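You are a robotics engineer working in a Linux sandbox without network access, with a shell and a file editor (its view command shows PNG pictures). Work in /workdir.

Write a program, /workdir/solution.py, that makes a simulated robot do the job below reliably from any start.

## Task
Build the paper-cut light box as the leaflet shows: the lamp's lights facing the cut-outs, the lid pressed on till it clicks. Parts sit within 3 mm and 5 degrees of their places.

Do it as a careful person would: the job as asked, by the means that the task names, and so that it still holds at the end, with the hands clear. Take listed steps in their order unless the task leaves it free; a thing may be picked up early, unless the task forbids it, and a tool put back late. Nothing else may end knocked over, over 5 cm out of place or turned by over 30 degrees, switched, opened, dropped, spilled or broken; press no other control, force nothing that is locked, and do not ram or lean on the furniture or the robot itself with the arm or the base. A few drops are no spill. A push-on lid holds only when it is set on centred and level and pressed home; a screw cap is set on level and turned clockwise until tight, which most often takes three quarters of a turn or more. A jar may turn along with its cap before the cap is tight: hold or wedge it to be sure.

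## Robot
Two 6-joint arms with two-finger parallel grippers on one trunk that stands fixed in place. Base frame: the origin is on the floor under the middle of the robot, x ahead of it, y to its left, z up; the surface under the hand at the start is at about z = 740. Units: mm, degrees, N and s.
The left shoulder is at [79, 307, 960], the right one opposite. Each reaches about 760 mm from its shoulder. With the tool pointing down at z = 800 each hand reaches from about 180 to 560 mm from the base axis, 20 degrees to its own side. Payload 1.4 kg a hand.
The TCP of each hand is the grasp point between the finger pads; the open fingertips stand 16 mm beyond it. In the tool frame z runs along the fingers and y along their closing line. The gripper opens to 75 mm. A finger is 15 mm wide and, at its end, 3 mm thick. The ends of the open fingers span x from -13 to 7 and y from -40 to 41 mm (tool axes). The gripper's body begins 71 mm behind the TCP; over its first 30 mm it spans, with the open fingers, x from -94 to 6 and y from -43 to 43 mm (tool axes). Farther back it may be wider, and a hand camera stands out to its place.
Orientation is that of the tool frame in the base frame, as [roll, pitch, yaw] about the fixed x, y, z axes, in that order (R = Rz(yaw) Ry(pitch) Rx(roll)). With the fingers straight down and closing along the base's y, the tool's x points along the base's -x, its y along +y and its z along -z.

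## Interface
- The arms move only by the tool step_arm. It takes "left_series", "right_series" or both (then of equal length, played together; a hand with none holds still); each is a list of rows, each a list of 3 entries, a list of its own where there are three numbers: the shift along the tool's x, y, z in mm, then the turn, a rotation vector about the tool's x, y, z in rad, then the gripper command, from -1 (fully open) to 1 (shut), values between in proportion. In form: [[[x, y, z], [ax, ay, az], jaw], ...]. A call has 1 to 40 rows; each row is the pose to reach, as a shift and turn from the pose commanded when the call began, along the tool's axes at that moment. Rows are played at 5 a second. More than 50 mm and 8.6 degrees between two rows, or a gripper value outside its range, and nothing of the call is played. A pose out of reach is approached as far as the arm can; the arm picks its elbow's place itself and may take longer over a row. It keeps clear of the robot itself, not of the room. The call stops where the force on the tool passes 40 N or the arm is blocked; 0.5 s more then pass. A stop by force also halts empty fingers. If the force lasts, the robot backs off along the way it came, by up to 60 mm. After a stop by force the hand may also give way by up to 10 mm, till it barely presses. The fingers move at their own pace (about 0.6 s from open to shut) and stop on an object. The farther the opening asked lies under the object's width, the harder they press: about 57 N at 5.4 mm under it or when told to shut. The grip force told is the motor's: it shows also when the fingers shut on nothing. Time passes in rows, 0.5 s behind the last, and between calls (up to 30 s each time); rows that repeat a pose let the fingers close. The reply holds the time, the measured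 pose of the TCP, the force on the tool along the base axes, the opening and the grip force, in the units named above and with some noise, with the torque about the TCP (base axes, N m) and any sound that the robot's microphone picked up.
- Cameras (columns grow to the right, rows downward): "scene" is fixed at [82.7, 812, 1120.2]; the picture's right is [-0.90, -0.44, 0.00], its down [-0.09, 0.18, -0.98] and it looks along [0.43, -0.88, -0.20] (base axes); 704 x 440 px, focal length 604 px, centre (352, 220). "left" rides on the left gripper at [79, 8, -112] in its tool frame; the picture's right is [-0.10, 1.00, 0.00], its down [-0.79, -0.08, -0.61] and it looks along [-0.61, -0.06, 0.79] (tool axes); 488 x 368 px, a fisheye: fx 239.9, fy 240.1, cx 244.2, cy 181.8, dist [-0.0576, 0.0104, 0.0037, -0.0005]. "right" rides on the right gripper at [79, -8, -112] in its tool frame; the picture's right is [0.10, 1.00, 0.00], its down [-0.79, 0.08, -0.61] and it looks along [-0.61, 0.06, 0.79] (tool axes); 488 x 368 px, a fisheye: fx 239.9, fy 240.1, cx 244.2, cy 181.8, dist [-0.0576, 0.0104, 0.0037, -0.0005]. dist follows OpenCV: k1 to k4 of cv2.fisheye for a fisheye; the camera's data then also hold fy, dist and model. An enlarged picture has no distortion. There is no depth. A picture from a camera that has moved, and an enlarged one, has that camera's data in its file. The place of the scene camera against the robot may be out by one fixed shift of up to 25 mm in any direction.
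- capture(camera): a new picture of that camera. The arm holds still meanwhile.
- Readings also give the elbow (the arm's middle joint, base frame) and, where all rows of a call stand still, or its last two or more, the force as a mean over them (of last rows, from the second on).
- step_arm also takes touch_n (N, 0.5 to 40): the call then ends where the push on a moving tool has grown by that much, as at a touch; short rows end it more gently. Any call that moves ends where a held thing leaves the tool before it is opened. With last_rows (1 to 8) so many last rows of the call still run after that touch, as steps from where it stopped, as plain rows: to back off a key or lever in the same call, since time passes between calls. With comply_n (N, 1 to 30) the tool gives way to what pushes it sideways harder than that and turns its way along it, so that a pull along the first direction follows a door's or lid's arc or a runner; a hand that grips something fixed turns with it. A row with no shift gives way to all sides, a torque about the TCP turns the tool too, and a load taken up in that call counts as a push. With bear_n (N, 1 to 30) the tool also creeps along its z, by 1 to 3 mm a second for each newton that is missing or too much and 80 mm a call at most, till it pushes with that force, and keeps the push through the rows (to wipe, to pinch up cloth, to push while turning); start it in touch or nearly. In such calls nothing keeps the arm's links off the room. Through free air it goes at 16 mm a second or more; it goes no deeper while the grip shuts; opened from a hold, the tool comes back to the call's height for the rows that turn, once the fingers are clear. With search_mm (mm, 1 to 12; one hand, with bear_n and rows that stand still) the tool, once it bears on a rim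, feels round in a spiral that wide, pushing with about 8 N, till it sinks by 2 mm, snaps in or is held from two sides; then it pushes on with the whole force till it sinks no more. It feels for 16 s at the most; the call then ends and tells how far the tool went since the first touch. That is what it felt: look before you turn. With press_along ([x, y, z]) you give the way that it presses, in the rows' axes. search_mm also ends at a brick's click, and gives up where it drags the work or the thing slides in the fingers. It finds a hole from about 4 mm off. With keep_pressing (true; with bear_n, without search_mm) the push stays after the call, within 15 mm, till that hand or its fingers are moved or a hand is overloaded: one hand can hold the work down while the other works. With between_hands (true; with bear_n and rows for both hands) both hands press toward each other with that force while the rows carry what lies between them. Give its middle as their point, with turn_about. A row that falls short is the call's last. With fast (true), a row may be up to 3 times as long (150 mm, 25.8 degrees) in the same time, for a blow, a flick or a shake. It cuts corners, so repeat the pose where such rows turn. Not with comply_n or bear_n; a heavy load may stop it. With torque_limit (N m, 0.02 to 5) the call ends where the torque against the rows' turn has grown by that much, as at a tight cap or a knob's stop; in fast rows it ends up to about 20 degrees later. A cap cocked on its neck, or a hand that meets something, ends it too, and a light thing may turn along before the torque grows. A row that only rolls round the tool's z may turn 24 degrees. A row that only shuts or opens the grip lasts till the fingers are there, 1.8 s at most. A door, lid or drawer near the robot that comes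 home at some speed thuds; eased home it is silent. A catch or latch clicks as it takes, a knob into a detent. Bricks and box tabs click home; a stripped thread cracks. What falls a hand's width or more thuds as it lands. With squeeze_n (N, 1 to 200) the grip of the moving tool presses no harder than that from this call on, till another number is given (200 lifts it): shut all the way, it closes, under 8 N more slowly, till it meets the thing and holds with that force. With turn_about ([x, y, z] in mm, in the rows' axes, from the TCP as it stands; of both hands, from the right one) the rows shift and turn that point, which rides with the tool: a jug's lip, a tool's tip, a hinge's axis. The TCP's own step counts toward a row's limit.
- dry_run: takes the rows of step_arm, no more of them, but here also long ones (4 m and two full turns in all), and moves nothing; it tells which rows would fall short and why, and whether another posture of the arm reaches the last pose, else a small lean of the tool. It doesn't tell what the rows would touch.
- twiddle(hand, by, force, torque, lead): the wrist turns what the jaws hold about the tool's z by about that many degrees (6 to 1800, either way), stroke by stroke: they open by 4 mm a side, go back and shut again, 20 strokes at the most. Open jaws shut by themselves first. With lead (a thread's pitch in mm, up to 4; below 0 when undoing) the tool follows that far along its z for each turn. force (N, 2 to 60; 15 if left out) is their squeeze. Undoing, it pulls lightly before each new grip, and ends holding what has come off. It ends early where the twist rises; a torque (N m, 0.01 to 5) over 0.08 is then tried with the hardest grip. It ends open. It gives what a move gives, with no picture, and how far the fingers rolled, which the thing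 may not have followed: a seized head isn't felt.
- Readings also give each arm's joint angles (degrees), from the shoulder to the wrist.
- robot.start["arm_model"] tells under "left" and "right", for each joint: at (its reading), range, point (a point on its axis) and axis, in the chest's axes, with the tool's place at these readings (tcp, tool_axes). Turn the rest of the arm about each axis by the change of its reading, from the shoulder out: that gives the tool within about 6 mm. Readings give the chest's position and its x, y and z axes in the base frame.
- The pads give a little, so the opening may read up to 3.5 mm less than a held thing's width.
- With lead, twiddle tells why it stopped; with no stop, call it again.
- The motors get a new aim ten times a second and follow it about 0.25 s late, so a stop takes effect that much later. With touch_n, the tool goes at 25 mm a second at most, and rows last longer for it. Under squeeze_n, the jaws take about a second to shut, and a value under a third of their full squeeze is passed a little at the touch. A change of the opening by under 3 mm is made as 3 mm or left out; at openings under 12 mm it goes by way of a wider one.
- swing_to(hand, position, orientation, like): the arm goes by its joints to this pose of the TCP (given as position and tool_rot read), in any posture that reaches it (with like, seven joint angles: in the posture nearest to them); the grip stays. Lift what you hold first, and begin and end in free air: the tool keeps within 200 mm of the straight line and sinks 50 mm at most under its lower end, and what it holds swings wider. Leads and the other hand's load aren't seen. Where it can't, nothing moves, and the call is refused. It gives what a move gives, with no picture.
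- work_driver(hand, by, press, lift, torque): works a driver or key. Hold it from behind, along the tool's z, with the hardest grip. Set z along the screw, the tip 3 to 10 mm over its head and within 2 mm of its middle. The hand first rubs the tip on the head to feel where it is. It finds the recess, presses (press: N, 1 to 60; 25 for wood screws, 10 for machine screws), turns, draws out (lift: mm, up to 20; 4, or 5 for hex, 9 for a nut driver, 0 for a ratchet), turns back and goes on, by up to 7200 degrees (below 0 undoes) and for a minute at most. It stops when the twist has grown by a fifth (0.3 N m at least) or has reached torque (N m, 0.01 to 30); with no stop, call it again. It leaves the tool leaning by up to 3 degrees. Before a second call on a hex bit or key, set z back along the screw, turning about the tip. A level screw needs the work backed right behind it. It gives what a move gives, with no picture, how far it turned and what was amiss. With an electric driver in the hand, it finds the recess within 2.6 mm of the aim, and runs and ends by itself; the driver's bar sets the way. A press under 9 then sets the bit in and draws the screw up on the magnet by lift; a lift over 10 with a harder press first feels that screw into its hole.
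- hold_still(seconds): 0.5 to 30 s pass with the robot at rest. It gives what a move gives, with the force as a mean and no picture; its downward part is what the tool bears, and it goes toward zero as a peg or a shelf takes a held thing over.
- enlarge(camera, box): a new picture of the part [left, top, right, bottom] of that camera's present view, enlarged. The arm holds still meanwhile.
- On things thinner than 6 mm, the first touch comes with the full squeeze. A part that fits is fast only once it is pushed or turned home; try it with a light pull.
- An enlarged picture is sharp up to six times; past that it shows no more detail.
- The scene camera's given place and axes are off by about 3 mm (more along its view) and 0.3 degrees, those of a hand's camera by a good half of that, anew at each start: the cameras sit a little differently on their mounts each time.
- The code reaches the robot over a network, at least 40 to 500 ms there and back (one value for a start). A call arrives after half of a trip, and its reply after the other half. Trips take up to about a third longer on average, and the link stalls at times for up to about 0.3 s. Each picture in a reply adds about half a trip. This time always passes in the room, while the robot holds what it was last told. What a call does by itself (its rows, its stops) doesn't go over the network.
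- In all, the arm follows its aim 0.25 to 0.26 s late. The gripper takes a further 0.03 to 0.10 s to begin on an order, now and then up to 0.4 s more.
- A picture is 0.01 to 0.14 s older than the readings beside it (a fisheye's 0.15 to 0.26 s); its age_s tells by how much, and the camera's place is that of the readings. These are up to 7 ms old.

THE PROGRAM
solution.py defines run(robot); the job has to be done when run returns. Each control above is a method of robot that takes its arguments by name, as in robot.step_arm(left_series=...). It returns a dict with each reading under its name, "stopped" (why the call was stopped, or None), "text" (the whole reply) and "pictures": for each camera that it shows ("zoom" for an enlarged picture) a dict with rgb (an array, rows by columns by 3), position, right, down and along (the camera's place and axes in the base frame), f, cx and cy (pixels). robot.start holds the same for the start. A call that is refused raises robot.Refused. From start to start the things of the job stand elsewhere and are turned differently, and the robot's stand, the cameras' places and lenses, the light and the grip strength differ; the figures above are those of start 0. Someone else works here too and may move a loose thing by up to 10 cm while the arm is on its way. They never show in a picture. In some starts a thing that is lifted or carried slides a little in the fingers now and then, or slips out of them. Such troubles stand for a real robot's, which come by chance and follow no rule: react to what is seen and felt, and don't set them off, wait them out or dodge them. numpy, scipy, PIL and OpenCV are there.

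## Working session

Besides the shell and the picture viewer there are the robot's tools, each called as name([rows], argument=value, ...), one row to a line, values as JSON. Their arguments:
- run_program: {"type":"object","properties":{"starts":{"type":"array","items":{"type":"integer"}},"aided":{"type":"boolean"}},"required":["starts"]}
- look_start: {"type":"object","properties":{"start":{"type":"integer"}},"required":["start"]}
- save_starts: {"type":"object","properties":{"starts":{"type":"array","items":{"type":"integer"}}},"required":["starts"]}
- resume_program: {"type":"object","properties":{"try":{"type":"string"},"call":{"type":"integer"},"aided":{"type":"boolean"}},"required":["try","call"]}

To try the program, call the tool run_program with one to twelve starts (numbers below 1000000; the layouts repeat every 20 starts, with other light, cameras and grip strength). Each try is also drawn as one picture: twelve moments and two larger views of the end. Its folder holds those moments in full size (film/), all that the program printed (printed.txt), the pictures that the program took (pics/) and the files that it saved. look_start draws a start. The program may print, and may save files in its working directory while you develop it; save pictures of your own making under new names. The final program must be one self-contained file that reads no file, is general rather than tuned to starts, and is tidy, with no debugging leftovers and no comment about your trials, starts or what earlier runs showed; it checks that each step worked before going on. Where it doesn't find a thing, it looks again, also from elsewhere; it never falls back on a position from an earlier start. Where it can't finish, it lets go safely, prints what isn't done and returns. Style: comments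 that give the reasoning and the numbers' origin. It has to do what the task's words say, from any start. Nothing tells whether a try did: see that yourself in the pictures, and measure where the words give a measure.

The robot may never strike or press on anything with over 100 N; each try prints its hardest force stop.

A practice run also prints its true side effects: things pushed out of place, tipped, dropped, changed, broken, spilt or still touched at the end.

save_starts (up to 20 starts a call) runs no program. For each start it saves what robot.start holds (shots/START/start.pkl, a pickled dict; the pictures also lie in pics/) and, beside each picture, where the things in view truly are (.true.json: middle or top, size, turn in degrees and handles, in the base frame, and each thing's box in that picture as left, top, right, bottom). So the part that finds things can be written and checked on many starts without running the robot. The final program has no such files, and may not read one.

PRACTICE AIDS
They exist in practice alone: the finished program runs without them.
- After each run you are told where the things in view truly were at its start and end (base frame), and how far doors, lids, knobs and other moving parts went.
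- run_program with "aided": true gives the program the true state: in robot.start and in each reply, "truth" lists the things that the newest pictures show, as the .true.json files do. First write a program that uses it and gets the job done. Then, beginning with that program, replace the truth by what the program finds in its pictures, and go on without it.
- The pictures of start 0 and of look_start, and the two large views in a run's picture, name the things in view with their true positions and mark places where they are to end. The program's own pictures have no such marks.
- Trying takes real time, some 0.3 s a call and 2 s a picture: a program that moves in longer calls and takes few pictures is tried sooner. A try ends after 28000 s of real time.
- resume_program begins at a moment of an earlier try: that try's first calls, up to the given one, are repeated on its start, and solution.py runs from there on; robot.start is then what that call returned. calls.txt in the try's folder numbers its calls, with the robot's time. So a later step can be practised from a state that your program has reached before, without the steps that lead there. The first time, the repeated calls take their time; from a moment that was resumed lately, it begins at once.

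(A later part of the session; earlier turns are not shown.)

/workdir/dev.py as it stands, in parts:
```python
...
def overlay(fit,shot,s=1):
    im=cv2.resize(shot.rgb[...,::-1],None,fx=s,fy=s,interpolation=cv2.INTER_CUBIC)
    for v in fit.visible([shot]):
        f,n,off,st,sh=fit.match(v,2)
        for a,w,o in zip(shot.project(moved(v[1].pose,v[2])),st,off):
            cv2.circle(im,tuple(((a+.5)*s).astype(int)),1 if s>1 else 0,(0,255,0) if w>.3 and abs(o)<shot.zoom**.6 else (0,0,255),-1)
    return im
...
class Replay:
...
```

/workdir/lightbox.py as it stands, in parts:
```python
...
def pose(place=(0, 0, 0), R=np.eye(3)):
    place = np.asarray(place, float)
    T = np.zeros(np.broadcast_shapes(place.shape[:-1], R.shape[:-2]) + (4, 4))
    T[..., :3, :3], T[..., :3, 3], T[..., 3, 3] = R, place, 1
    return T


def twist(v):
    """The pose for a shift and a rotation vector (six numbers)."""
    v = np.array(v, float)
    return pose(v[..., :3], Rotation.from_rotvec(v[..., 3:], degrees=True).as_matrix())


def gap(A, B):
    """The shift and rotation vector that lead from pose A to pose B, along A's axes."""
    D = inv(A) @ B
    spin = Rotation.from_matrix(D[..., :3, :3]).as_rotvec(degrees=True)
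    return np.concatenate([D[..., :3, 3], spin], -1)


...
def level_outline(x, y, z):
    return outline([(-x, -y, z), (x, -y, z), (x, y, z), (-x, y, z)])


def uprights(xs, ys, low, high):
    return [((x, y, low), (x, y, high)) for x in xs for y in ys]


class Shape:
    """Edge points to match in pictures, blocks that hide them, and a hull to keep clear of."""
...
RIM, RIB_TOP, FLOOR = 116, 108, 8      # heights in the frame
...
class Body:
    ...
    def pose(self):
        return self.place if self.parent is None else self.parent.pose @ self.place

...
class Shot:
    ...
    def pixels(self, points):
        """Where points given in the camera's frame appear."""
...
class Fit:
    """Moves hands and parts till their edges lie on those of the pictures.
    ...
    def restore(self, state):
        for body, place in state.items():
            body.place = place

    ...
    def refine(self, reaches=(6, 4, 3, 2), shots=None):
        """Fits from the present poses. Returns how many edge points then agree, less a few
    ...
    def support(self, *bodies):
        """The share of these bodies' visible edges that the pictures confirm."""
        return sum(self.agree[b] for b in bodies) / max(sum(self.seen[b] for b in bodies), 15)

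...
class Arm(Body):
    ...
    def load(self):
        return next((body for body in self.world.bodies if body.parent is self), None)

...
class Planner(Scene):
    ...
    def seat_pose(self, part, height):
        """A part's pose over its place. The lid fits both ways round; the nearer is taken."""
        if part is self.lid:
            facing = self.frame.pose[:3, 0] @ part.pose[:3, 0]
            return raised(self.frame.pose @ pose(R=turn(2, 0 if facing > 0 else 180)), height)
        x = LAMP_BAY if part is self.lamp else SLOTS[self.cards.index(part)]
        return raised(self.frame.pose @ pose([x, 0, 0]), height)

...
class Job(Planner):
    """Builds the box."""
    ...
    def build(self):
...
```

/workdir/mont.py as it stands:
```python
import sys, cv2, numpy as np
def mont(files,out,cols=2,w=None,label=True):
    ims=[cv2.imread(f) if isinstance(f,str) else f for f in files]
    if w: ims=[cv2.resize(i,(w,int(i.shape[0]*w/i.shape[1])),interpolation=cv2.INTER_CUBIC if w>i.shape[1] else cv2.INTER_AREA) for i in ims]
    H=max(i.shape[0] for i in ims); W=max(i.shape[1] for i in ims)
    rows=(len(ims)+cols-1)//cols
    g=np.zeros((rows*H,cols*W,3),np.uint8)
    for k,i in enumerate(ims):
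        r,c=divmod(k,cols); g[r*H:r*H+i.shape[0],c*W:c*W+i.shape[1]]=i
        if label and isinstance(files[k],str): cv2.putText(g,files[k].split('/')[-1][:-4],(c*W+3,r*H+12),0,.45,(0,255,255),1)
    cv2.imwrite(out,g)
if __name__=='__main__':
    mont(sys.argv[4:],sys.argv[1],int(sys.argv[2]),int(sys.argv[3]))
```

View /workdir/pics/m1.png

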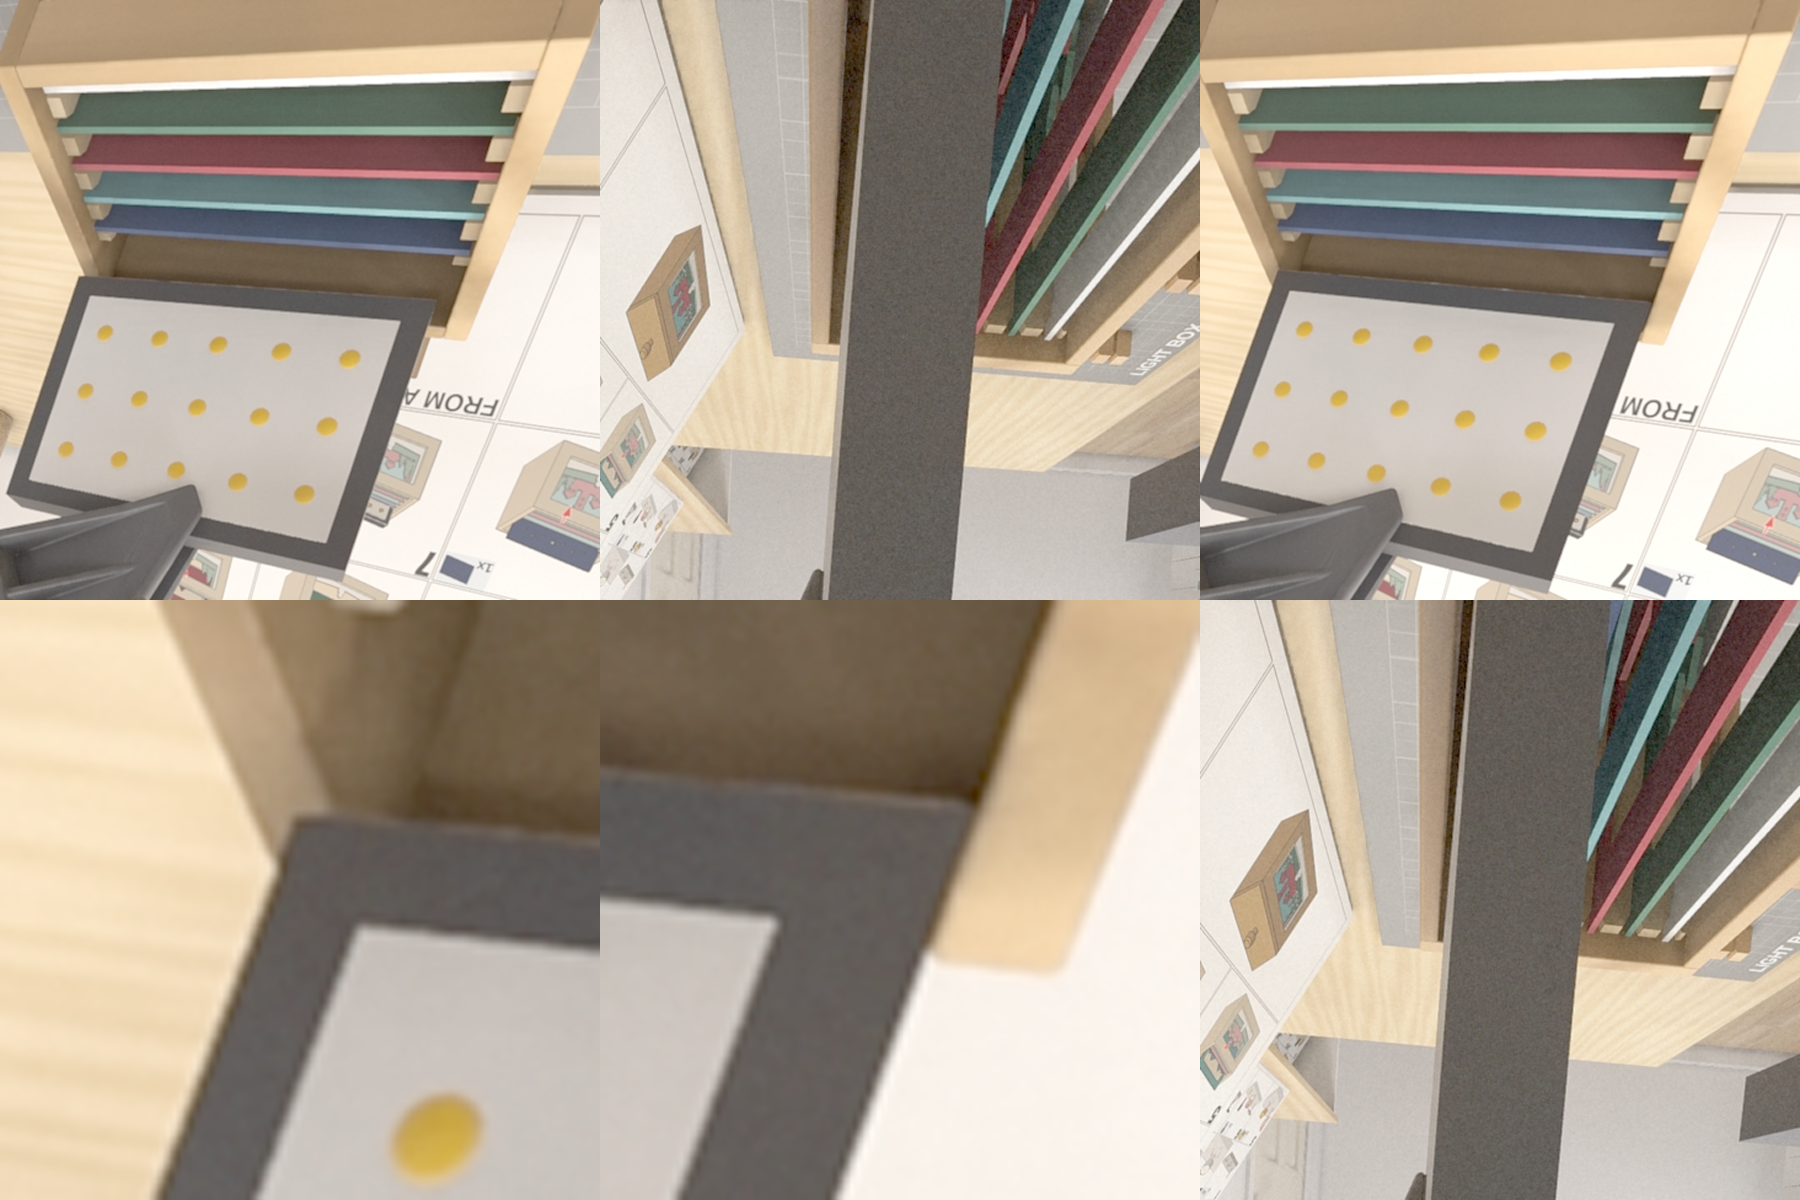

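```bash
cd /workdir && python3 - <<'EOF'
import cv2,numpy as np,json,glob
a=cv2.imread('runs/013_start12/fits/065.jpg'); b=cv2.imread('runs/013_start12/fits/063.jpg')
cv2.imwrite('pics/m1.png',np.hstack([cv2.resize(x[:,976:976+488],None,fx=1.9,fy=1.9,interpolation=cv2.INTER_CUBIC) for x in (a,b)]))
f=glob.glob('shots/12/**/*scene*.true.json',recursive=True)[0]
for t in json.load(open(f)) if isinstance(json.load(open(f)),list) else json.load(open(f)).items(): print(t)
EOF
```

```text
('time_s', 0.0)
('things', [{'name': 'snowman cut-out', 'centre': [390.0, -250.0, 798.0], 'size': [139.0, 2.0, 100.0], 'yaw': -90.0, 'tilt': 0, 'foot_top_z': [748.0, 848.0], 'box': [398, 192, 419, 270]}, {'name': 'fir tree cut-out', 'centre': [280.0, 200.0, 798.0], 'size': [139.0, 2.0, 100.0], 'yaw': -90.0, 'tilt': 0, 'foot_top_z': [748.0, 848.0], 'box': [393, 314, 427, 440]}, {'name': 'village cut-out', 'centre': [280.0, -250.0, 798.0], 'size': [139.0, 2.0, 100.0], 'yaw': -90.0, 'tilt': 0, 'foot_top_z': [748.0, 848.0], 'box': [462, 198, 479, 279]}, {'name': 'mountain cut-out', 'centre': [470.0, 200.0, 798.0], 'size': [139.0, 2.0, 100.0], 'yaw': -90.0, 'tilt': 0, 'foot_top_z': [748.0, 848.0], 'box': [219, 290, 280, 424]}, {'name': 'night sky cut-out', 'centre': [375.0, 200.0, 798.0], 'size': [139.0, 2.0, 100.0], 'yaw': -90.0, 'tilt': 0, 'foot_top_z': [748.0, 848.0], 'box': [303, 302, 349, 440]}, {'name': 'battery lamp panel', 'centre': [485.0, -250.0, 797.0], 'size': [138.0, 15.0, 98.0], 'yaw': -90.0, 'tilt': 0, 'foot_top_z': [748.0, 846.0], 'box': [342, 188, 374, 221]}, {'name': 'light box lid', 'centre': [296.0, 29.0, 767.0], 'size': [156.0, 96.0, 38.0], 'yaw': -76.0, 'tilt': 0, 'foot_top_z': [748.0, 786.0], 'box': [392, 305, 469, 373]}, {'name': 'light box frame', 'centre': [430.0, -25.0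, 806.0], 'size': [156.0, 96.0, 116.0], 'yaw': -90.0, 'tilt': 0, 'foot_top_z': [748.0, 864.0], 'box': [295, 217, 393, 340]}, {'name': 'light box board', 'centre': [370.0, -25.0, 753.0], 'size': [700.0, 300.0, 26.0], 'yaw': -90.0, 'tilt': 0, 'foot_top_z': [740.0, 766.0], 'box': [166, 228, 509, 440]}, {'name': 'light box leaflet', 'centre': [637.0, 80.0, 873.0], 'size': [420.0, 193.0, 265.0], 'yaw': -89.0, 'tilt': 0, 'foot_top_z': [740.0, 1005.0], 'box': [9, 116, 296, 429]}])
```

View /workdir/pics/m1.png

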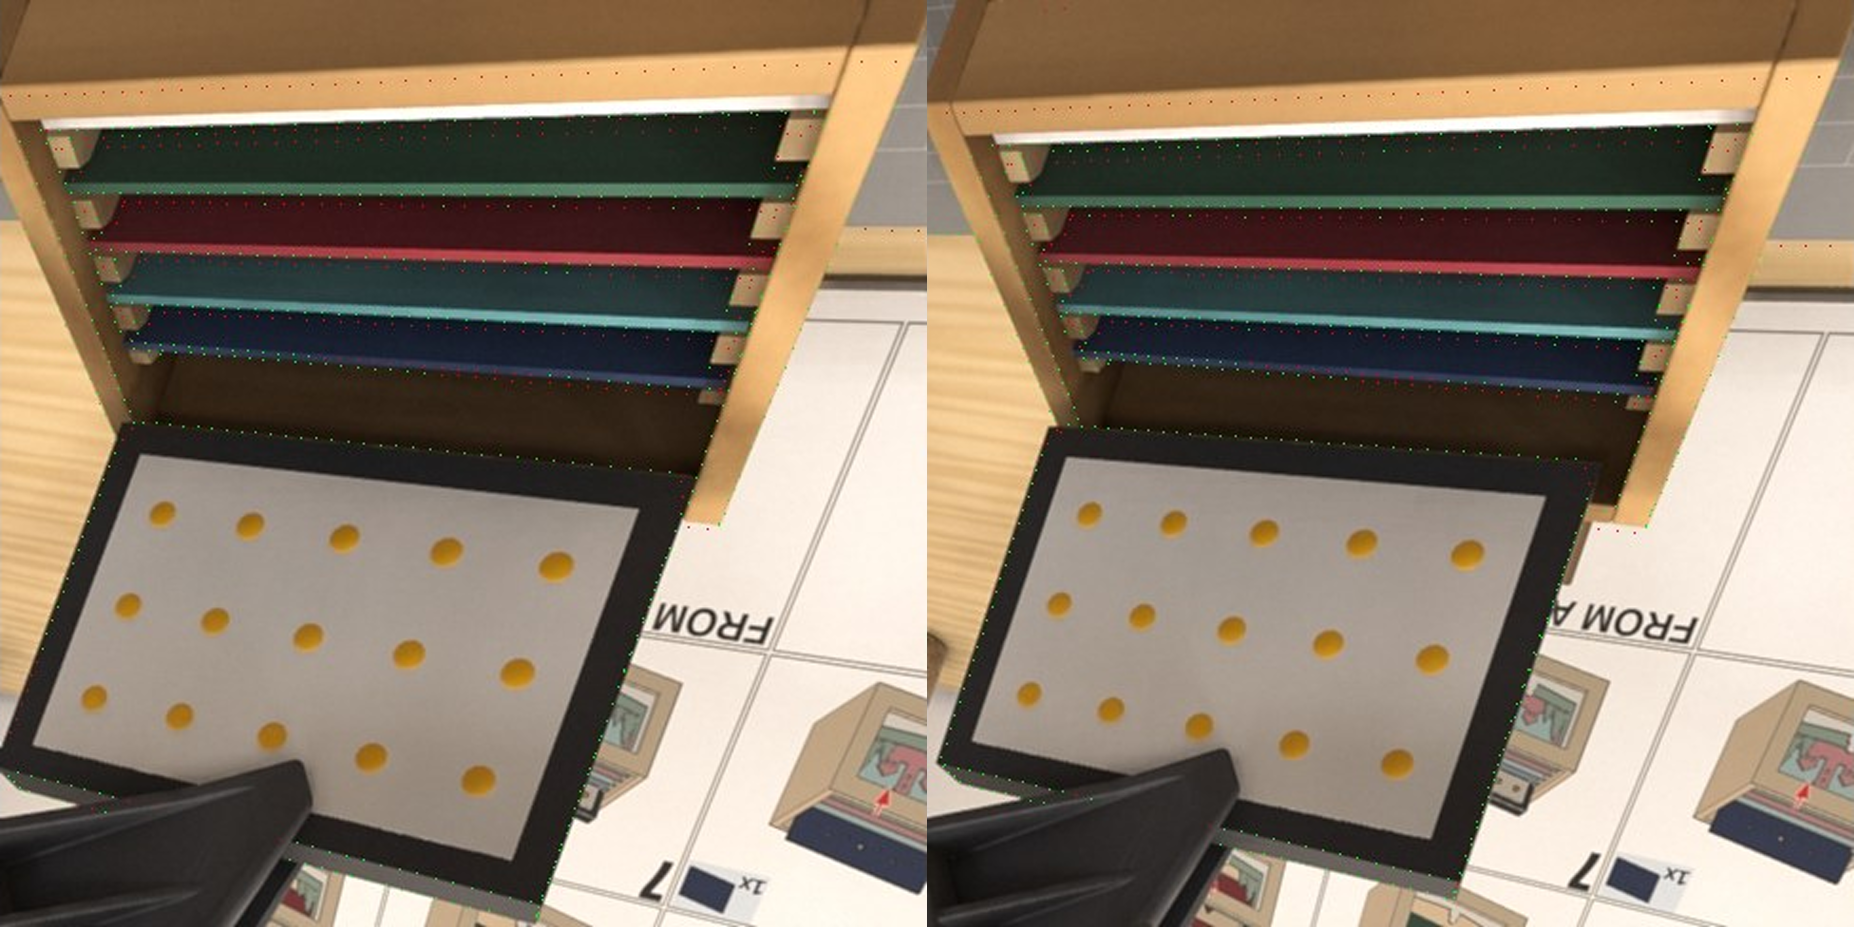

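```bash
cd /workdir && cat > t21.py <<'EOF'
# replay a run and keep the state after each look
from dev import *
import copy
run=sys.argv[1]; r=Replay(run+'/log.pkl'); j=Job(r); os.makedirs(run+'/states',exist_ok=True); n=[0]
look=j.look
def keep(arms,part=None,slack=None,focus=None):
    f=look(arms,part,slack,focus); n[0]+=1
    j.robot=None; del j.look
    for s in f.shots: s.maps={}
    T=[s.tones for s in f.shots]
    for s in f.shots: s.tones=s.tones.astype(np.float16)
    pickle.dump((j,f,part),open(f'{run}/states/{n[0]:03d}.pkl','wb'))
    for s,t in zip(f.shots,T): s.tones=t
    j.robot=r; j.look=keep
    return f
j.look=keep
try: j.build()
except Exception as e: print(e)
print(n)
EOF
cat >> dev.py <<'EOF'
def state(run,n):
    j,f,part=pickle.load(open(f'{run}/states/{n:03d}.pkl','rb'))
    for s in f.shots: s.tones=s.tones.astype(np.float32)
    return j,f,part
EOF
df -h /workdir | tail -1; (time python3 t21.py runs/013_start12) 2>&1 | tail -5 & (time python3 t21.py runs/013_start0) 2>&1 | tail -5; wait
```

```text
/dev/vda        252G  2.2G   79G   3% /
[42]

real	0m50.765s
user	0m49.328s
sys	0m0.900s
[76]

real	1m13.712s
user	1m11.876s
sys	0m1.047s
```

```bash
cd /workdir && cat > t22.py <<'EOF'
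from dev import *
j,f,part=state('runs/013_start12',65)
L,R=j.arms
print([ (s.arm.name,s.focal,s.centre,s.dist) for s in f.shots])
def show(f,name):
    cv2.imwrite(name,np.hstack([overlay(f,f.shots[0],2)[:736,:976],cv2.resize(overlay(f,f.shots[2],2),(736,736),interpolation=cv2.INTER_AREA)]))
show(f,'pics/a.png')
g=Fit(j,f.shots,f.slack); s0=g.state(); print(g.refine((2,)),g.support(j.frame),gap(pose(),j.frame.pose))
for reaches in ((8,6,4,3,2,2),(12,8,6,4,3,2,2)):
    g.restore(s0); print(reaches,g.refine(reaches),g.support(j.frame),gap(pose(),j.frame.pose),gap(s0[L],L.pose),gap(j.seat_pose(part,0),part.pose))
show(g,'pics/b.png')
cv2.imwrite('pics/m1.png',np.vstack([cv2.imread('pics/a.png'),cv2.imread('pics/b.png')]))
EOF
python3 t22.py
```

```text
[('left', array([239.9, 240.1]), array([243.7, 181.3]), array([-0.06,  0.01,  0.  , -0.  ])), ('right', array([239.9, 240.1]), array([243.7, 181.3]), array([-0.06,  0.01,  0.  , -0.  ])), ('left', array([487.3, 487.3]), array([ 70.1, 557.6]), None), ('right', array([620.4, 620.4]), array([209.5, 570.5]), None)]
1298.1031169893918 0.7093784429957266 [63.79 -5.09 -0.    0.02 -0.01 -0.03]
(8, 6, 4, 3, 2, 2) 1297.2363690511713 0.6969391704067601 [62.05 -3.66 -0.    0.02 -0.01 -0.44] [-0.21  3.28 -1.51  0.55  0.07 -0.43] [ -0.07   1.06 120.59  -0.68  -0.35   0.09]
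(12, 8, 6, 4, 3, 2, 2) 1299.5761938742369 0.7895514013874919 [63.34 -4.38 -0.    0.02 -0.01 -0.11] [-2.22  1.46  0.73  0.08  0.4  -0.26] [ -0.51   1.16 121.46   0.26  -0.84   1.2 ]
```

View /workdir/pics/m1.png

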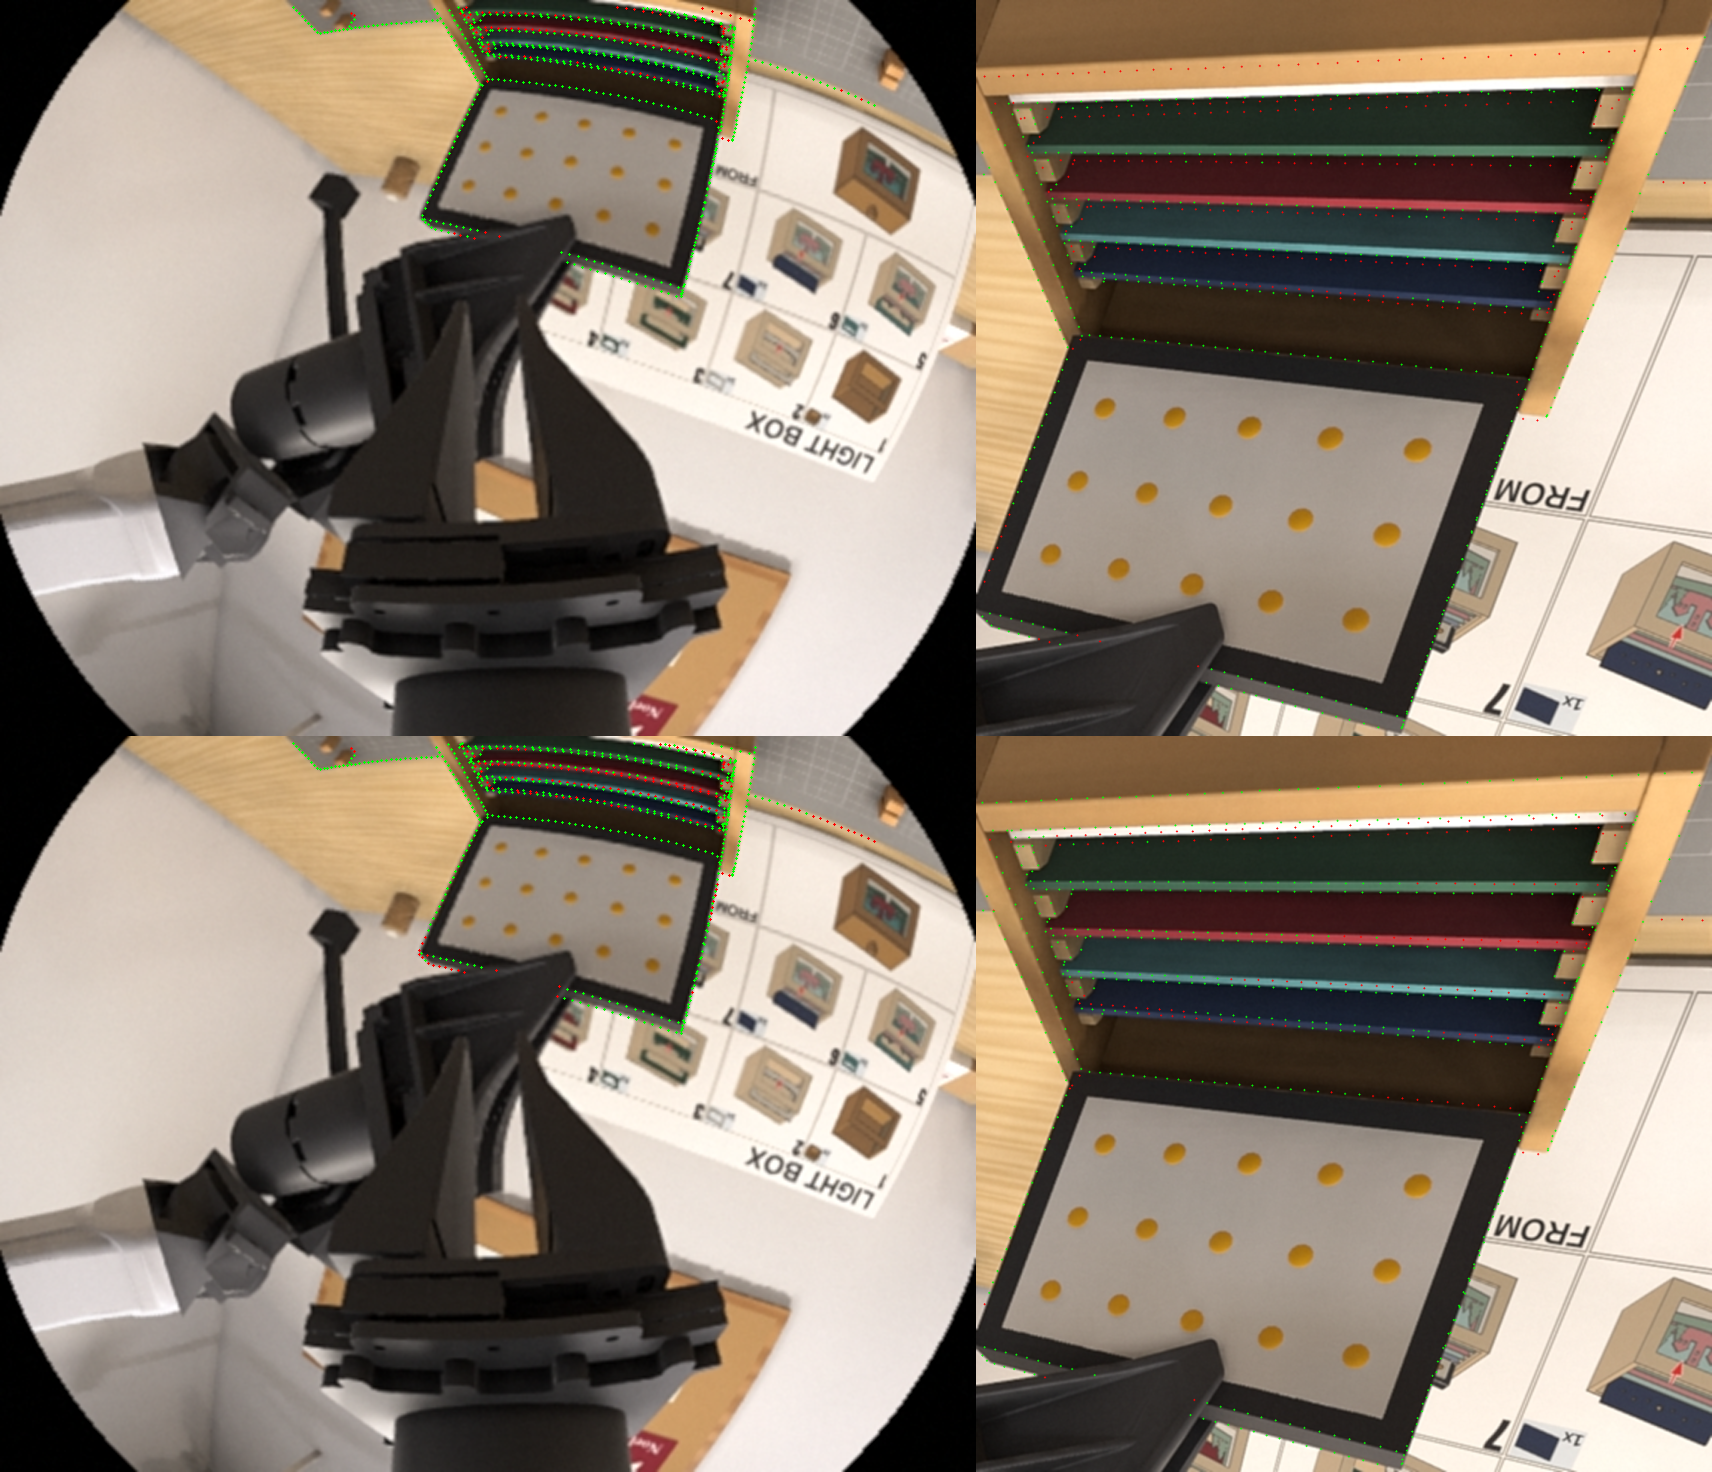

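```bash
cd /workdir && cat > t23.py <<'EOF'
from dev import *
log=pickle.load(open('runs/013_start12/log.pkl','rb'))
for i in (342,344):
    p=list(log[i][2]['pictures'].values())[0]; print({k:v for k,v in p.items() if k!='png'})
def flow(f,a,z):
    v,u=np.mgrid[:z.rgb.shape[0],:z.rgb.shape[1]]
    rays=np.stack([(u-z.centre[0])/z.focal[0],(v-z.centre[1])/z.focal[1],np.ones(u.shape)],-1)
    px=a.pixels(rays).astype(np.float32)
    W=cv2.remap(a.tones[...,0].copy(),px,None,cv2.INTER_CUBIC); Z=cv2.GaussianBlur(z.tones[...,0],(0,0),2)
    out=[]
    for y in range(10,400,95):
        row=[]
        for x in range(10,400,95):
            M=np.eye(2,3,dtype=np.float32)
            try:
                c,M=cv2.findTransformECC(Z[y:y+90,x:x+90].copy(),W[y:y+90,x:x+90].copy(),M,cv2.MOTION_TRANSLATION)
                row.append(f'{M[0,2]:5.1f},{M[1,2]:5.1f}' if c>.95 else '     -     ')
            except cv2.error: row.append('     x     ')
        print(' | '.join(row))
for run,n in (('runs/013_start12',65),('runs/013_start12',74),('runs/013_start0',16)):
    j,f,part=state(run,n)
    if len(f.shots)==4:
        for a,z in ((0,2),(1,3)): print(run,n,f.shots[z].focal,f.shots[z].centre); flow(f,f.shots[a],f.shots[z])
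EOF
python3 t23.py
```

```text
{'position': array([ 254.6,   46.5, 1027.3]), 'right': array([ 0.34,  0.88, -0.33]), 'down': array([0.13, 0.3 , 0.95]), 'along': array([ 0.93, -0.36, -0.01]), 'f': 239.9, 'cx': 244.2, 'cy': 181.8, 'fy': 240.1, 'dist': array([-0.06,  0.01,  0.  , -0.  ]), 'model': 'fisheye', 'age_s': 0.217}
{'position': array([ 254.6,   46.5, 1027.2]), 'right': array([ 0.34,  0.88, -0.33]), 'down': array([0.13, 0.3 , 0.95]), 'along': array([ 0.93, -0.36, -0.01]), 'f': 487.3, 'cx': 70.6, 'cy': 558.1, 'age_s': 0.24}
runs/013_start12 65 [487.3 487.3] [ 70.1 557.6]
     x      |      x      |      x      |      x      |      -     
 -0.1,  0.6 |      -      |      -      |      -      |      -     
     -      |  -0.0, -1.8 |      -      |  -0.7, -1.6 |      x     
 -0.2, -1.1 |      x      |      x      |      -      |      -     
     -      |  -0.7, -0.3 |  -0.2, -0.5 |  -0.6, -1.1 |   0.6, -1.1
runs/013_start12 65 [620.4 620.4] [209.5 570.5]
     -      |      -      |      -      |   0.8, -3.9 |      -     
     -      |      -      |      x      |      -      |      -     
 -0.8, -0.7 |   0.8, -1.4 |      -      |  -1.7, -0.4 |  -0.3, -0.1
  0.1,  0.4 |  -0.9,  0.1 |      x      |  -1.9, -0.5 |      -     
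     -      |      x      |      x      |  -1.8, -0.1 |      x     
runs/013_start12 74 [564.8 564.8] [466.9 601. ]
     x      |      x      |      x      |      x      |      x     
     -      |      -      |      -      |      -      |      -     
  1.7, -0.1 |      -      |      x      |  -0.1, -0.7 |      -     
     -      |      x      |      -      |      x      |      -     
     -      |      -      |  -1.2, -3.4 |      -      |      -     
runs/013_start12 74 [341.4 341.4] [245.3 361. ]
     x      | -10.6, 10.8 |      x      |      x      |      x     
     -      |  -2.5,  4.1 |      -      |      -      |      x     
     x      |      -      |      x      |      -      |      -     
     -      |   3.7, -0.4 |      -      |      -      |  -1.0, -0.9
 -0.3,  0.1 |   0.0, -0.7 |      -      |      -      |  -0.1, -0.1
runs/013_start0 16 [506.9 506.9] [-22.1 480.4]
     x      |      -      |      -      |      -      |  -0.8,  2.0
     -      |      x      |      x      |      x      |      -     
     -      |      -      |      x      |  -1.3, -0.2 |      x     
 -0.8, -0.6 |  -0.1, -1.7 |      -      |      -      |   0.1, -1.9
 -1.8,  0.0 |      -      |  -1.1, -0.3 |   0.3, -0.8 |      -     
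runs/013_start0 16 [612.5 612.5] [204.4 572.9]
  2.0,-13.8 |      -      |   0.1, -2.3 |      -      |      x     
     -      |   0.0,  0.6 |      -      | -27.0, 60.5 |      -     
 -0.0, -0.6 |  -0.5, -0.9 |  -0.6, -0.2 |      x      |      -     
     -      |      x      |  -0.5, -1.9 |      x      |  -1.2,  0.9
     x      |      x      |  -1.0, -0.7 |      x      |      x     
```

```bash
cd /workdir && cat > t24.py <<'EOF'
from dev import *
g0=np.random.default_rng(0)
for run,n in [('runs/013_start12',k) for k in map(int,sys.argv[1:])]:
    j,f,part=state(run,n)
    if part is j.lamp:
        part.shape=Shape(level_outline(7.5,69,0)+level_outline(7.5,69,98)+uprights((-7.5,7.5),(-69,69),0,98),[[(-7.5,-69,0),(7.5,69,98)]])
    g=Fit(j,f.shots,f.slack); s0=g.state(); res=[]; t=time.time()
    def rec(tag,sc): res.append((sc,tag,g.support(j.frame),g.support(part),g.support(j.board),gap(pose(),j.frame.pose)[[0,1,5]],gap(j.seat_pose(part,0),part.pose)))
    rec('as is',g.refine((3,2,2,2)))
    for k in range(12):
        g.restore(s0)
        for a in j.arms: 
            c=pose(j.seat_pose(part,RIM)[:3,3]); a.place=c@twist(g0.normal(size=6)*[1.5,1.5,1.5,1,1,1])@inv(c)@a.place
        rec(k,g.refine((8,6,4,3,2,2,2)))
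    print(run,n,part.name,len(f.shots),time.time()-t)
    for r in sorted(res,key=lambda r:-r[0]): print(f'{r[0]:.0f} {r[1]:>5} {r[2]:.2f} {r[3]:.2f} {r[4]:.2f}',r[5].round(1),r[6].round(1))
EOF
grep "lr brd" runs/013_start12/printed.txt | cut -c1-150 | head -70; python3 t24.py 65 74
```

```text
   [1 c8] lr brd 0.82 frm 0.74 [60.5 -0.5  0.1] anc [575, 597]
   [5 c26] lr brd 0.76 frm 0.81 [59.9 -1.1  0.1] anc [812, 688] part 0.65/395 seat [ -2.5   1.6 123.3  -0.3   0.7   0.9] th 51.9 cam low tcp [ 1.2  6.
   [6 c35] lr brd 0.76 frm 0.82 [59.9 -1.2  0. ] anc [805, 691] part 0.66/388 seat [ -0.9   1.3 118.3   0.2  -0.3   0.3] th 52.0 cam low tcp [ 1.1  6.
   [7 c40] lr brd 0.77 frm 0.82 [59.9 -1.3  0. ] anc [804, 687] part 0.65/388 seat [ -0.4   0.6 118.9   0.6  -0.1   0.2] th 52.0 cam low tcp [ 1.1  6.
   [8 c44] lr brd 0.79 frm 0.80 [59.9 -2.1  0. ] anc [459, 338] part 0.65/186 seat [  4.    1.1 108.5   0.8  -0.3  -0.5] th 52.1 cam low tcp [ 0.9  6.
   [9 c51] lr brd 0.77 frm 0.81 [60.  -1.9  0.1] anc [828, 692] part 0.69/427 seat [  1.1  -3.6 119.5  -1.5  -0.   -0.2] th 52.8 cam low tcp [ 1.   7.
   [10 c60] lr brd 0.77 frm 0.81 [60.4 -1.4  0.2] anc [830, 673] part 0.69/428 seat [ -0.3   2.4 119.5   0.7  -0.6   0.5] th 52.8 cam low tcp [ 1.   7
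   [11 c68] lr brd 0.76 frm 0.81 [60.3 -1.4  0.2] anc [827, 666] part 0.58/426 seat [ -0.2   0.3 119.2   0.9  -0.4   0.1] th 52.7 cam low tcp [ 1.   7
   [12 c72] lr brd 0.77 frm 0.80 [60.2 -2.8  0.1] anc [403, 376] part 0.63/168 seat [ 0.6 -0.4 97.1  0.3 -0.3  0.1] th 52.7 cam low tcp [ 1.1  6.2 95.
   [13 c75] lr brd 0.78 frm 0.78 [60.3 -3.   0.3] anc [396, 416] part 0.71/164 seat [-0.7 -0.4 68.2 -1.4  0.1 -0.2] th 53.6 cam low tcp [ 1.   4.9 96.
   [14 c79] lr brd 0.80 frm 0.73 [60.4 -2.8  0.2] anc [369, 305] part 0.68/96 seat [-1.4  1.1 38.3  0.7  1.3 -0.6] th 53.0 cam low tcp [-0.1  5.9 95.9
   [15 c85] lr brd 0.78 frm 0.80 [60.8 -1.6  0.4] anc [936, 956] part 0.80/133 seat [-0.  -0.2  9.7 -0.5  0.1  0.2]
   [19 c106] lr brd 0.79 frm 0.83 [60.1 -0.2  0.3] anc [688, 733] part 0.66/400 seat [ -0.   -4.2 131.1   0.3  -0.6   0.4] th -56.2 cam low tcp [-0.6 
   [20 c112] lr brd 0.82 frm 0.84 [59.9 -0.3  0.3] anc [631, 743] part 0.74/383 seat [  0.4  -0.5 120.4  -0.3   0.5  -0. ] th -56.0 cam low tcp [-1.1 
   [21 c116] lr brd 0.76 frm 0.77 [60.8  1.1  0.1] anc [366, 376] part 0.72/158 seat [ 0.3  0.7 96.5  0.2  0.3 -0.1] th -56.7 cam low tcp [-0.8  4.4 9
   [22 c119] lr brd 0.77 frm 0.75 [60.6  1.2  0.2] anc [372, 373] part 0.73/123 seat [ 0.1  0.3 69.7  0.3 -0.1  0.2] th -56.9 cam low tcp [-0.9  4.6 9
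   [23 c123] lr brd 0.77 frm 0.74 [59.9  1.2  0.4] anc [226, 384] part 0.71/65 seat [ 0.2 -0.9 39.5 -0.1 -0.6  0.2] th -57.0 cam low tcp [-1.   5.3 95
   [24 c129] lr brd 0.77 frm 0.70 [59.6 -0.9  0.7] anc [477, 999] part 0.69/192 seat [-0.7 -0.3  9.5 -0.1 -0.1 -0.4]
   [28 c153] lr brd 0.80 frm 0.80 [60.1 -1.2  0.6] anc [309, 798] part 0.62/361 seat [ -3.9  -1.6 132.    0.1   0.3  -0. ] th -70.8 cam low tcp [-0.3 
   [29 c160] lr brd 0.76 frm 0.80 [59.7 -1.2  0.5] anc [371, 812] part 0.76/361 seat [  0.    0.4 119.6  -0.4  -0.4  -0.1] th -70.9 cam low tcp [-0.8 
   [30 c164] lr brd 0.77 frm 0.74 [59.8 -1.4  0.5] anc [166, 435] part 0.73/173 seat [  3.9  -2.  108.3  -0.5  -1.1  -0.2] th -71.6 cam low tcp [-0.5 
   [31 c170] lr brd 0.76 frm 0.80 [60.1  0.3  0.4] anc [369, 729] part 0.73/363 seat [  4.6   0.7 123.5   0.3  -0.9   0.3] th -71.5 cam low tcp [-0.9 
   [32 c179] lr brd 0.78 frm 0.80 [59.9  0.1  0.5] anc [379, 736] part 0.72/357 seat [  0.4   2.4 118.2   0.3  -0.6   0.6] th -71.6 cam low tcp [-0.8 
   [33 c187] lr brd 0.78 frm 0.80 [60.   0.2  0.4] anc [370, 728] part 0.73/360 seat [  0.   -0.5 121.3  -0.4  -0.9  -0.1] th -71.7 cam low tcp [-0.8 
   [34 c190] lr brd 0.76 frm 0.74 [60.2  1.7  0.3] anc [202, 335] part 0.71/164 seat [ 0.3 -0.4 97.3  0.5 -0.6 -0. ] th -72.2 cam low tcp [-0.5 -2.9 9
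   [35 c193] lr brd 0.69 frm 0.75 [60.   1.6  0.1] anc [161, 340] part 0.66/106 seat [-0.  -0.6 70.8  1.  -0.6  0.1] th -73.2 cam low tcp [-0.4 -1.1 9
   [36 c196] lr brd 0.76 frm 0.78 [59.8  1.6  0.2] anc [47, 346] part 0.66/55 seat [ 0.1  0.3 39.4  0.4  0.4  0.6] th -72.9 cam low tcp [-0.7 -2.6 93.
   [37 c202] lr brd 0.70 frm 0.75 [60.   0.8  0.5] anc [136, 931] part 0.80/93 seat [ 0.1 -0.1  8.5  0.2 -0.  -0. ]
   [41 c223] lr brd 0.80 frm 0.80 [60.3 -0.   0.5] anc [515, 708] part 0.79/425 seat [ -0.8   0.1 127.3   0.3   0.6   0.6] th -60.0 cam low tcp [-1.  
   [42 c229] lr brd 0.82 frm 0.81 [59.9  0.1  0.5] anc [502, 707] part 0.75/431 seat [ -0.1  -1.3 120.4  -0.3  -0.3  -0.3] th -59.8 cam low tcp [-1.  
   [43 c232] lr brd 0.85 frm 0.75 [60.3  1.1  0.4] anc [280, 300] part 0.74/173 seat [ 0.6 -0.  96.1  0.1 -0.2  0. ] th -59.9 cam low tcp [-0.8  3.9 9
   [44 c235] lr brd 0.85 frm 0.68 [60.2  0.8  0.4] anc [235, 306] part 0.72/141 seat [ 0.1 -0.7 71.  -0.1 -0.2  0.3] th -59.8 cam low tcp [-1.   3.8 9
   [45 c238] lr brd 0.84 frm 0.70 [60.1  1.   0.3] anc [154, 328] part 0.65/81 seat [ 0.1 -1.1 39.1  0.7 -0.1  0.2] th -60.7 cam low tcp [-0.9  6.  94
   [46 c244] lr brd 0.80 frm 0.75 [60.2  0.3  0.6] anc [426, 877] part 0.63/214 seat [ 0.3  0.1  8.4 -0.2 -0.  -0.3]
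   [50 c262] lr brd 0.81 frm 0.81 [60.3 -0.9  0.6] anc [376, 825] part 0.76/421 seat [  2.3   1.9 128.8   0.7   0.4   0.6] th -67.4 cam low tcp [-1.  
   [51 c268] lr brd 0.94 frm 0.80 [60.5 -0.6  0.5] anc [413, 826] part 0.79/432 seat [  0.7  -0.4 119.3  -0.2  -0.2   0.1] th -67.4 cam low tcp [-1.  
   [52 c272] lr brd 0.80 frm 0.73 [62.7 -2.8 -1. ] anc [166, 358] part 0.78/214 seat [  1.2  -1.  105.9  -1.9  -1.1  -0.2] th -68.5 cam low tcp [-0.5 
   [53 c279] lr brd 0.84 frm 0.81 [62.3 -2.8 -0.6] anc [461, 818] part 0.75/410 seat [  1.8   2.2 122.2   1.5  -0.7   0.8] th -67.4 cam low tcp [-1.  
   [54 c288] lr brd 0.85 frm 0.80 [62.5 -2.8 -0.6] anc [406, 820] part 0.76/416 seat [ -1.6  -1.5 119.4  -0.9   0.6  -0. ] th -67.3 cam low tcp [-1.  
   [55 c295] lr brd 0.83 frm 0.80 [62.4 -2.8 -0.6] anc [418, 815] part 0.75/416 seat [ -0.5  -0.4 120.6  -1.    0.4  -0. ] th -67.4 cam low tcp [-1.  
   [56 c299] lr brd 0.74 frm 0.72 [62.7 -1.3 -1. ] anc [189, 426] part 0.73/191 seat [ 0.6  1.3 99.3 -0.4 -1.  -0.1] th -67.4 cam low tcp [-0.6 -5.8 9
   [57 c303] lr brd 0.75 frm 0.73 [61.9 -0.9 -1.2] anc [205, 432] part 0.73/132 seat [-0.  -0.  70.2 -0.6  0.1 -0.2] th -66.8 cam low tcp [-0.7 -7.9 9
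   [58 c306] lr brd 0.75 frm 0.81 [61.2 -0.8 -1. ] anc [36, 443] part 0.70/68 seat [-0.4  0.9 39.8  0.1 -0.2 -0.8] th -66.9 cam low tcp [-0.8 -7.2 94.
   [59 c312] lr brd 0.76 frm 0.74 [62.1 -2.3 -0.5] anc [277, 1063] part 0.57/159 seat [ 0.2  0.6  7.8  0.9  0.  -0.1]
   [63 c333] lr brd 0.79 frm 0.70 [63.  -3.3 -0. ] anc [550, 486] part 0.78/440 seat [ -2.3  -5.4 119.9  -1.3   1.5   0.3] th 56.0 cam low tcp [ 0.5 -
   [64 c340] lr brd 0.78 frm 0.71 [63.3 -5.3 -0.2] anc [541, 463] part 0.77/444 seat [ -0.6   0.2 116.7  -0.    0.6   0.2] th 56.1 cam low tcp [ 0.6 -
   [65 c345] lr brd 0.81 frm 0.71 [63.7 -5.1 -0. ] anc [561, 399] part 0.77/432 seat [ -0.2   0.5 120.3   0.1   0.2   0.2] th 56.3 cam low tcp [ 0.6 -
   [66 c348] lr brd 0.91 frm 0.71 [63.  -6.   0.1] anc [293, 259] part 0.81/179 seat [ 0.2 -0.3 98.6 -0.1 -0.3 -0.4] th 56.8 cam low tcp [ 0.6 -2.4 93
   [67 c351] lr brd 0.94 frm 0.77 [61.9 -5.7 -0.5] anc [291, 250] part 0.79/149 seat [ 0.1 -0.  70.9 -0.4 -0.1  0.3] th 56.9 cam low tcp [ 0.6 -2.8 93
   [68 c355] lr brd 0.91 frm 0.72 [61.8 -5.6 -0.3] anc [291, 187] part 0.77/86 seat [ 0.7 -0.6 38.7 -0.7  0.2 -0.4] th 57.6 cam low tcp [ 0.3 -3.6 93.
   [69 c361] lr brd 0.76 frm 0.68 [61.2 -5.4 -0.2] anc [753, 526] part 0.80/232 seat [ 1.1  1.   8.2  0.3 -0.3  0. ]
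   [73 c378] lr brd 0.83 frm 0.76 [61.8 -2.8 -0.3] anc [559, 358] part 0.76/524 seat [  0.6   0.9 128.3   0.2   0.1  -0.6] th 0.2 cam low tcp [ 2.9 -1
   [74 c383] lr brd 0.81 frm 0.78 [61.9 -2.9 -0.3] anc [457, 373] part 0.74/515 seat [ -0.2  -0.7 119.   -0.2   0.2  -0.1] th 0.3 cam low tcp [ 3.  -1
   [75 c386] lr brd 0.84 frm 0.76 [62.1 -3.9 -0.3] anc [220, 181] part 0.72/244 seat [  0.7  -0.3 113.8   0.   -0.5   0.1] th 0.4 cam low tcp [ 3.9 -1
   [76 c399] lr brd 0.82 frm 0.77 [62.2 -3.6 -0.2] anc [542, 633] part 0.75/565 seat [  0.8   0.8 109.6   0.1  -0.4  -0.1]
runs/013_start12 65 lamp 4 2.971345901489258
1387    10 0.77 0.78 0.87 [63.  -4.4 -0.1] [ -0.    0.8 121.4  -0.   -0.3   0. ]
1382     4 0.82 0.79 0.87 [62.9 -4.6 -0.1] [ -0.    0.8 121.6   0.2  -0.4   0. ]
1302 as is 0.71 0.78 0.80 [63.7 -5.3  0. ] [ -0.3   0.6 120.2   0.    0.1   0.2]
1293     8 0.70 0.81 0.74 [62.1 -3.6 -0.5] [ -0.1   1.1 120.5  -0.8  -0.3   0.1]
1289     2 0.70 0.81 0.76 [61.9 -3.3 -0.5] [ -0.    1.1 120.7  -0.7  -0.4   0.2]
1280     0 0.74 0.80 0.85 [63.1 -6.6 -0.3] [  0.5   0.9 121.1   0.2  -0.3   0.4]
1268     7 0.71 0.83 0.80 [62.8 -5.7  0. ] [ -0.3   0.6 120.4  -0.2  -0.4  -0.2]
1266     6 0.69 0.83 0.78 [62.5 -6.1 -0. ] [ -0.3   0.5 122.6  -0.3  -0.3  -0.3]
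1247     3 0.68 0.77 0.49 [59.8 -3.   0.8] [ -0.2   0.7 120.2   0.1   0.4   0.3]
1209     5 0.75 0.55 0.68 [64.8 -3.7 -0.7] [  0.5   3.2 120.9   0.7   0.5   1.1]
1203    11 0.57 0.71 0.71 [64.4 -6.  -0.9] [ -1.2   1.  122.3   0.5  -0.3   1.2]
1165     1 0.63 0.66 0.72 [63.4 -5.4  0.1] [ -0.2   0.7 122.1  -0.1  -0.2  -0.1]
943     9 0.58 0.47 0.63 [58.1 -3.9 -0.4] [  0.1   1.3 127.4   0.8  -2.9   1.2]
runs/013_start12 74 lid 4 2.983424186706543
1227     1 0.75 0.74 0.82 [61.9 -2.9 -0.3] [ -0.5  -0.6 119.2  -0.2  -0.3  -0.1]
1211 as is 0.79 0.74 0.81 [62.  -2.7 -0.3] [ -0.2  -0.9 118.8  -0.2   0.1  -0.1]
1190     0 0.74 0.77 0.84 [62.  -2.7 -0.2] [  0.1  -0.7 118.1   0.   -0.1  -0.1]
1177     5 0.74 0.75 0.83 [62.  -2.6 -0.2] [  0.1  -0.7 118.1  -0.   -0.1  -0.1]
1169     3 0.75 0.76 0.84 [62.  -2.7 -0.2] [  0.2  -0.6 118.    0.1  -0.1  -0.2]
1167    11 0.76 0.77 0.84 [62.  -2.7 -0.2] [  0.1  -0.6 118.    0.   -0.1  -0.1]
1156     4 0.74 0.76 0.83 [62.  -2.7 -0.2] [  0.1  -0.6 118.2  -0.2  -0.3   0. ]
1135     6 0.72 0.73 0.78 [61.8 -3.  -0.4] [ -0.1  -0.4 118.5  -0.2  -0.3   0.2]
1122     2 0.75 0.73 0.71 [62.4 -2.9 -0.1] [ -0.7  -3.5 112.9   1.   -0.5  -0.1]
1114    10 0.73 0.74 0.83 [61.9 -2.7 -0.2] [ -0.2  -0.5 118.7  -0.1  -0.1  -0.3]
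1105     9 0.77 0.72 0.69 [62.3 -3.4 -0.2] [ -1.4   2.7 114.8   0.1  -0.9   0.1]
1084     8 0.77 0.68 0.70 [62.1 -3.7 -0.3] [ -0.6   2.8 118.   -1.4  -1.7   0.5]
1023     7 0.74 0.65 0.60 [62.  -2.3 -0.1] [ -1.   -1.9 115.6  -0.4  -1.   -0.5]
```

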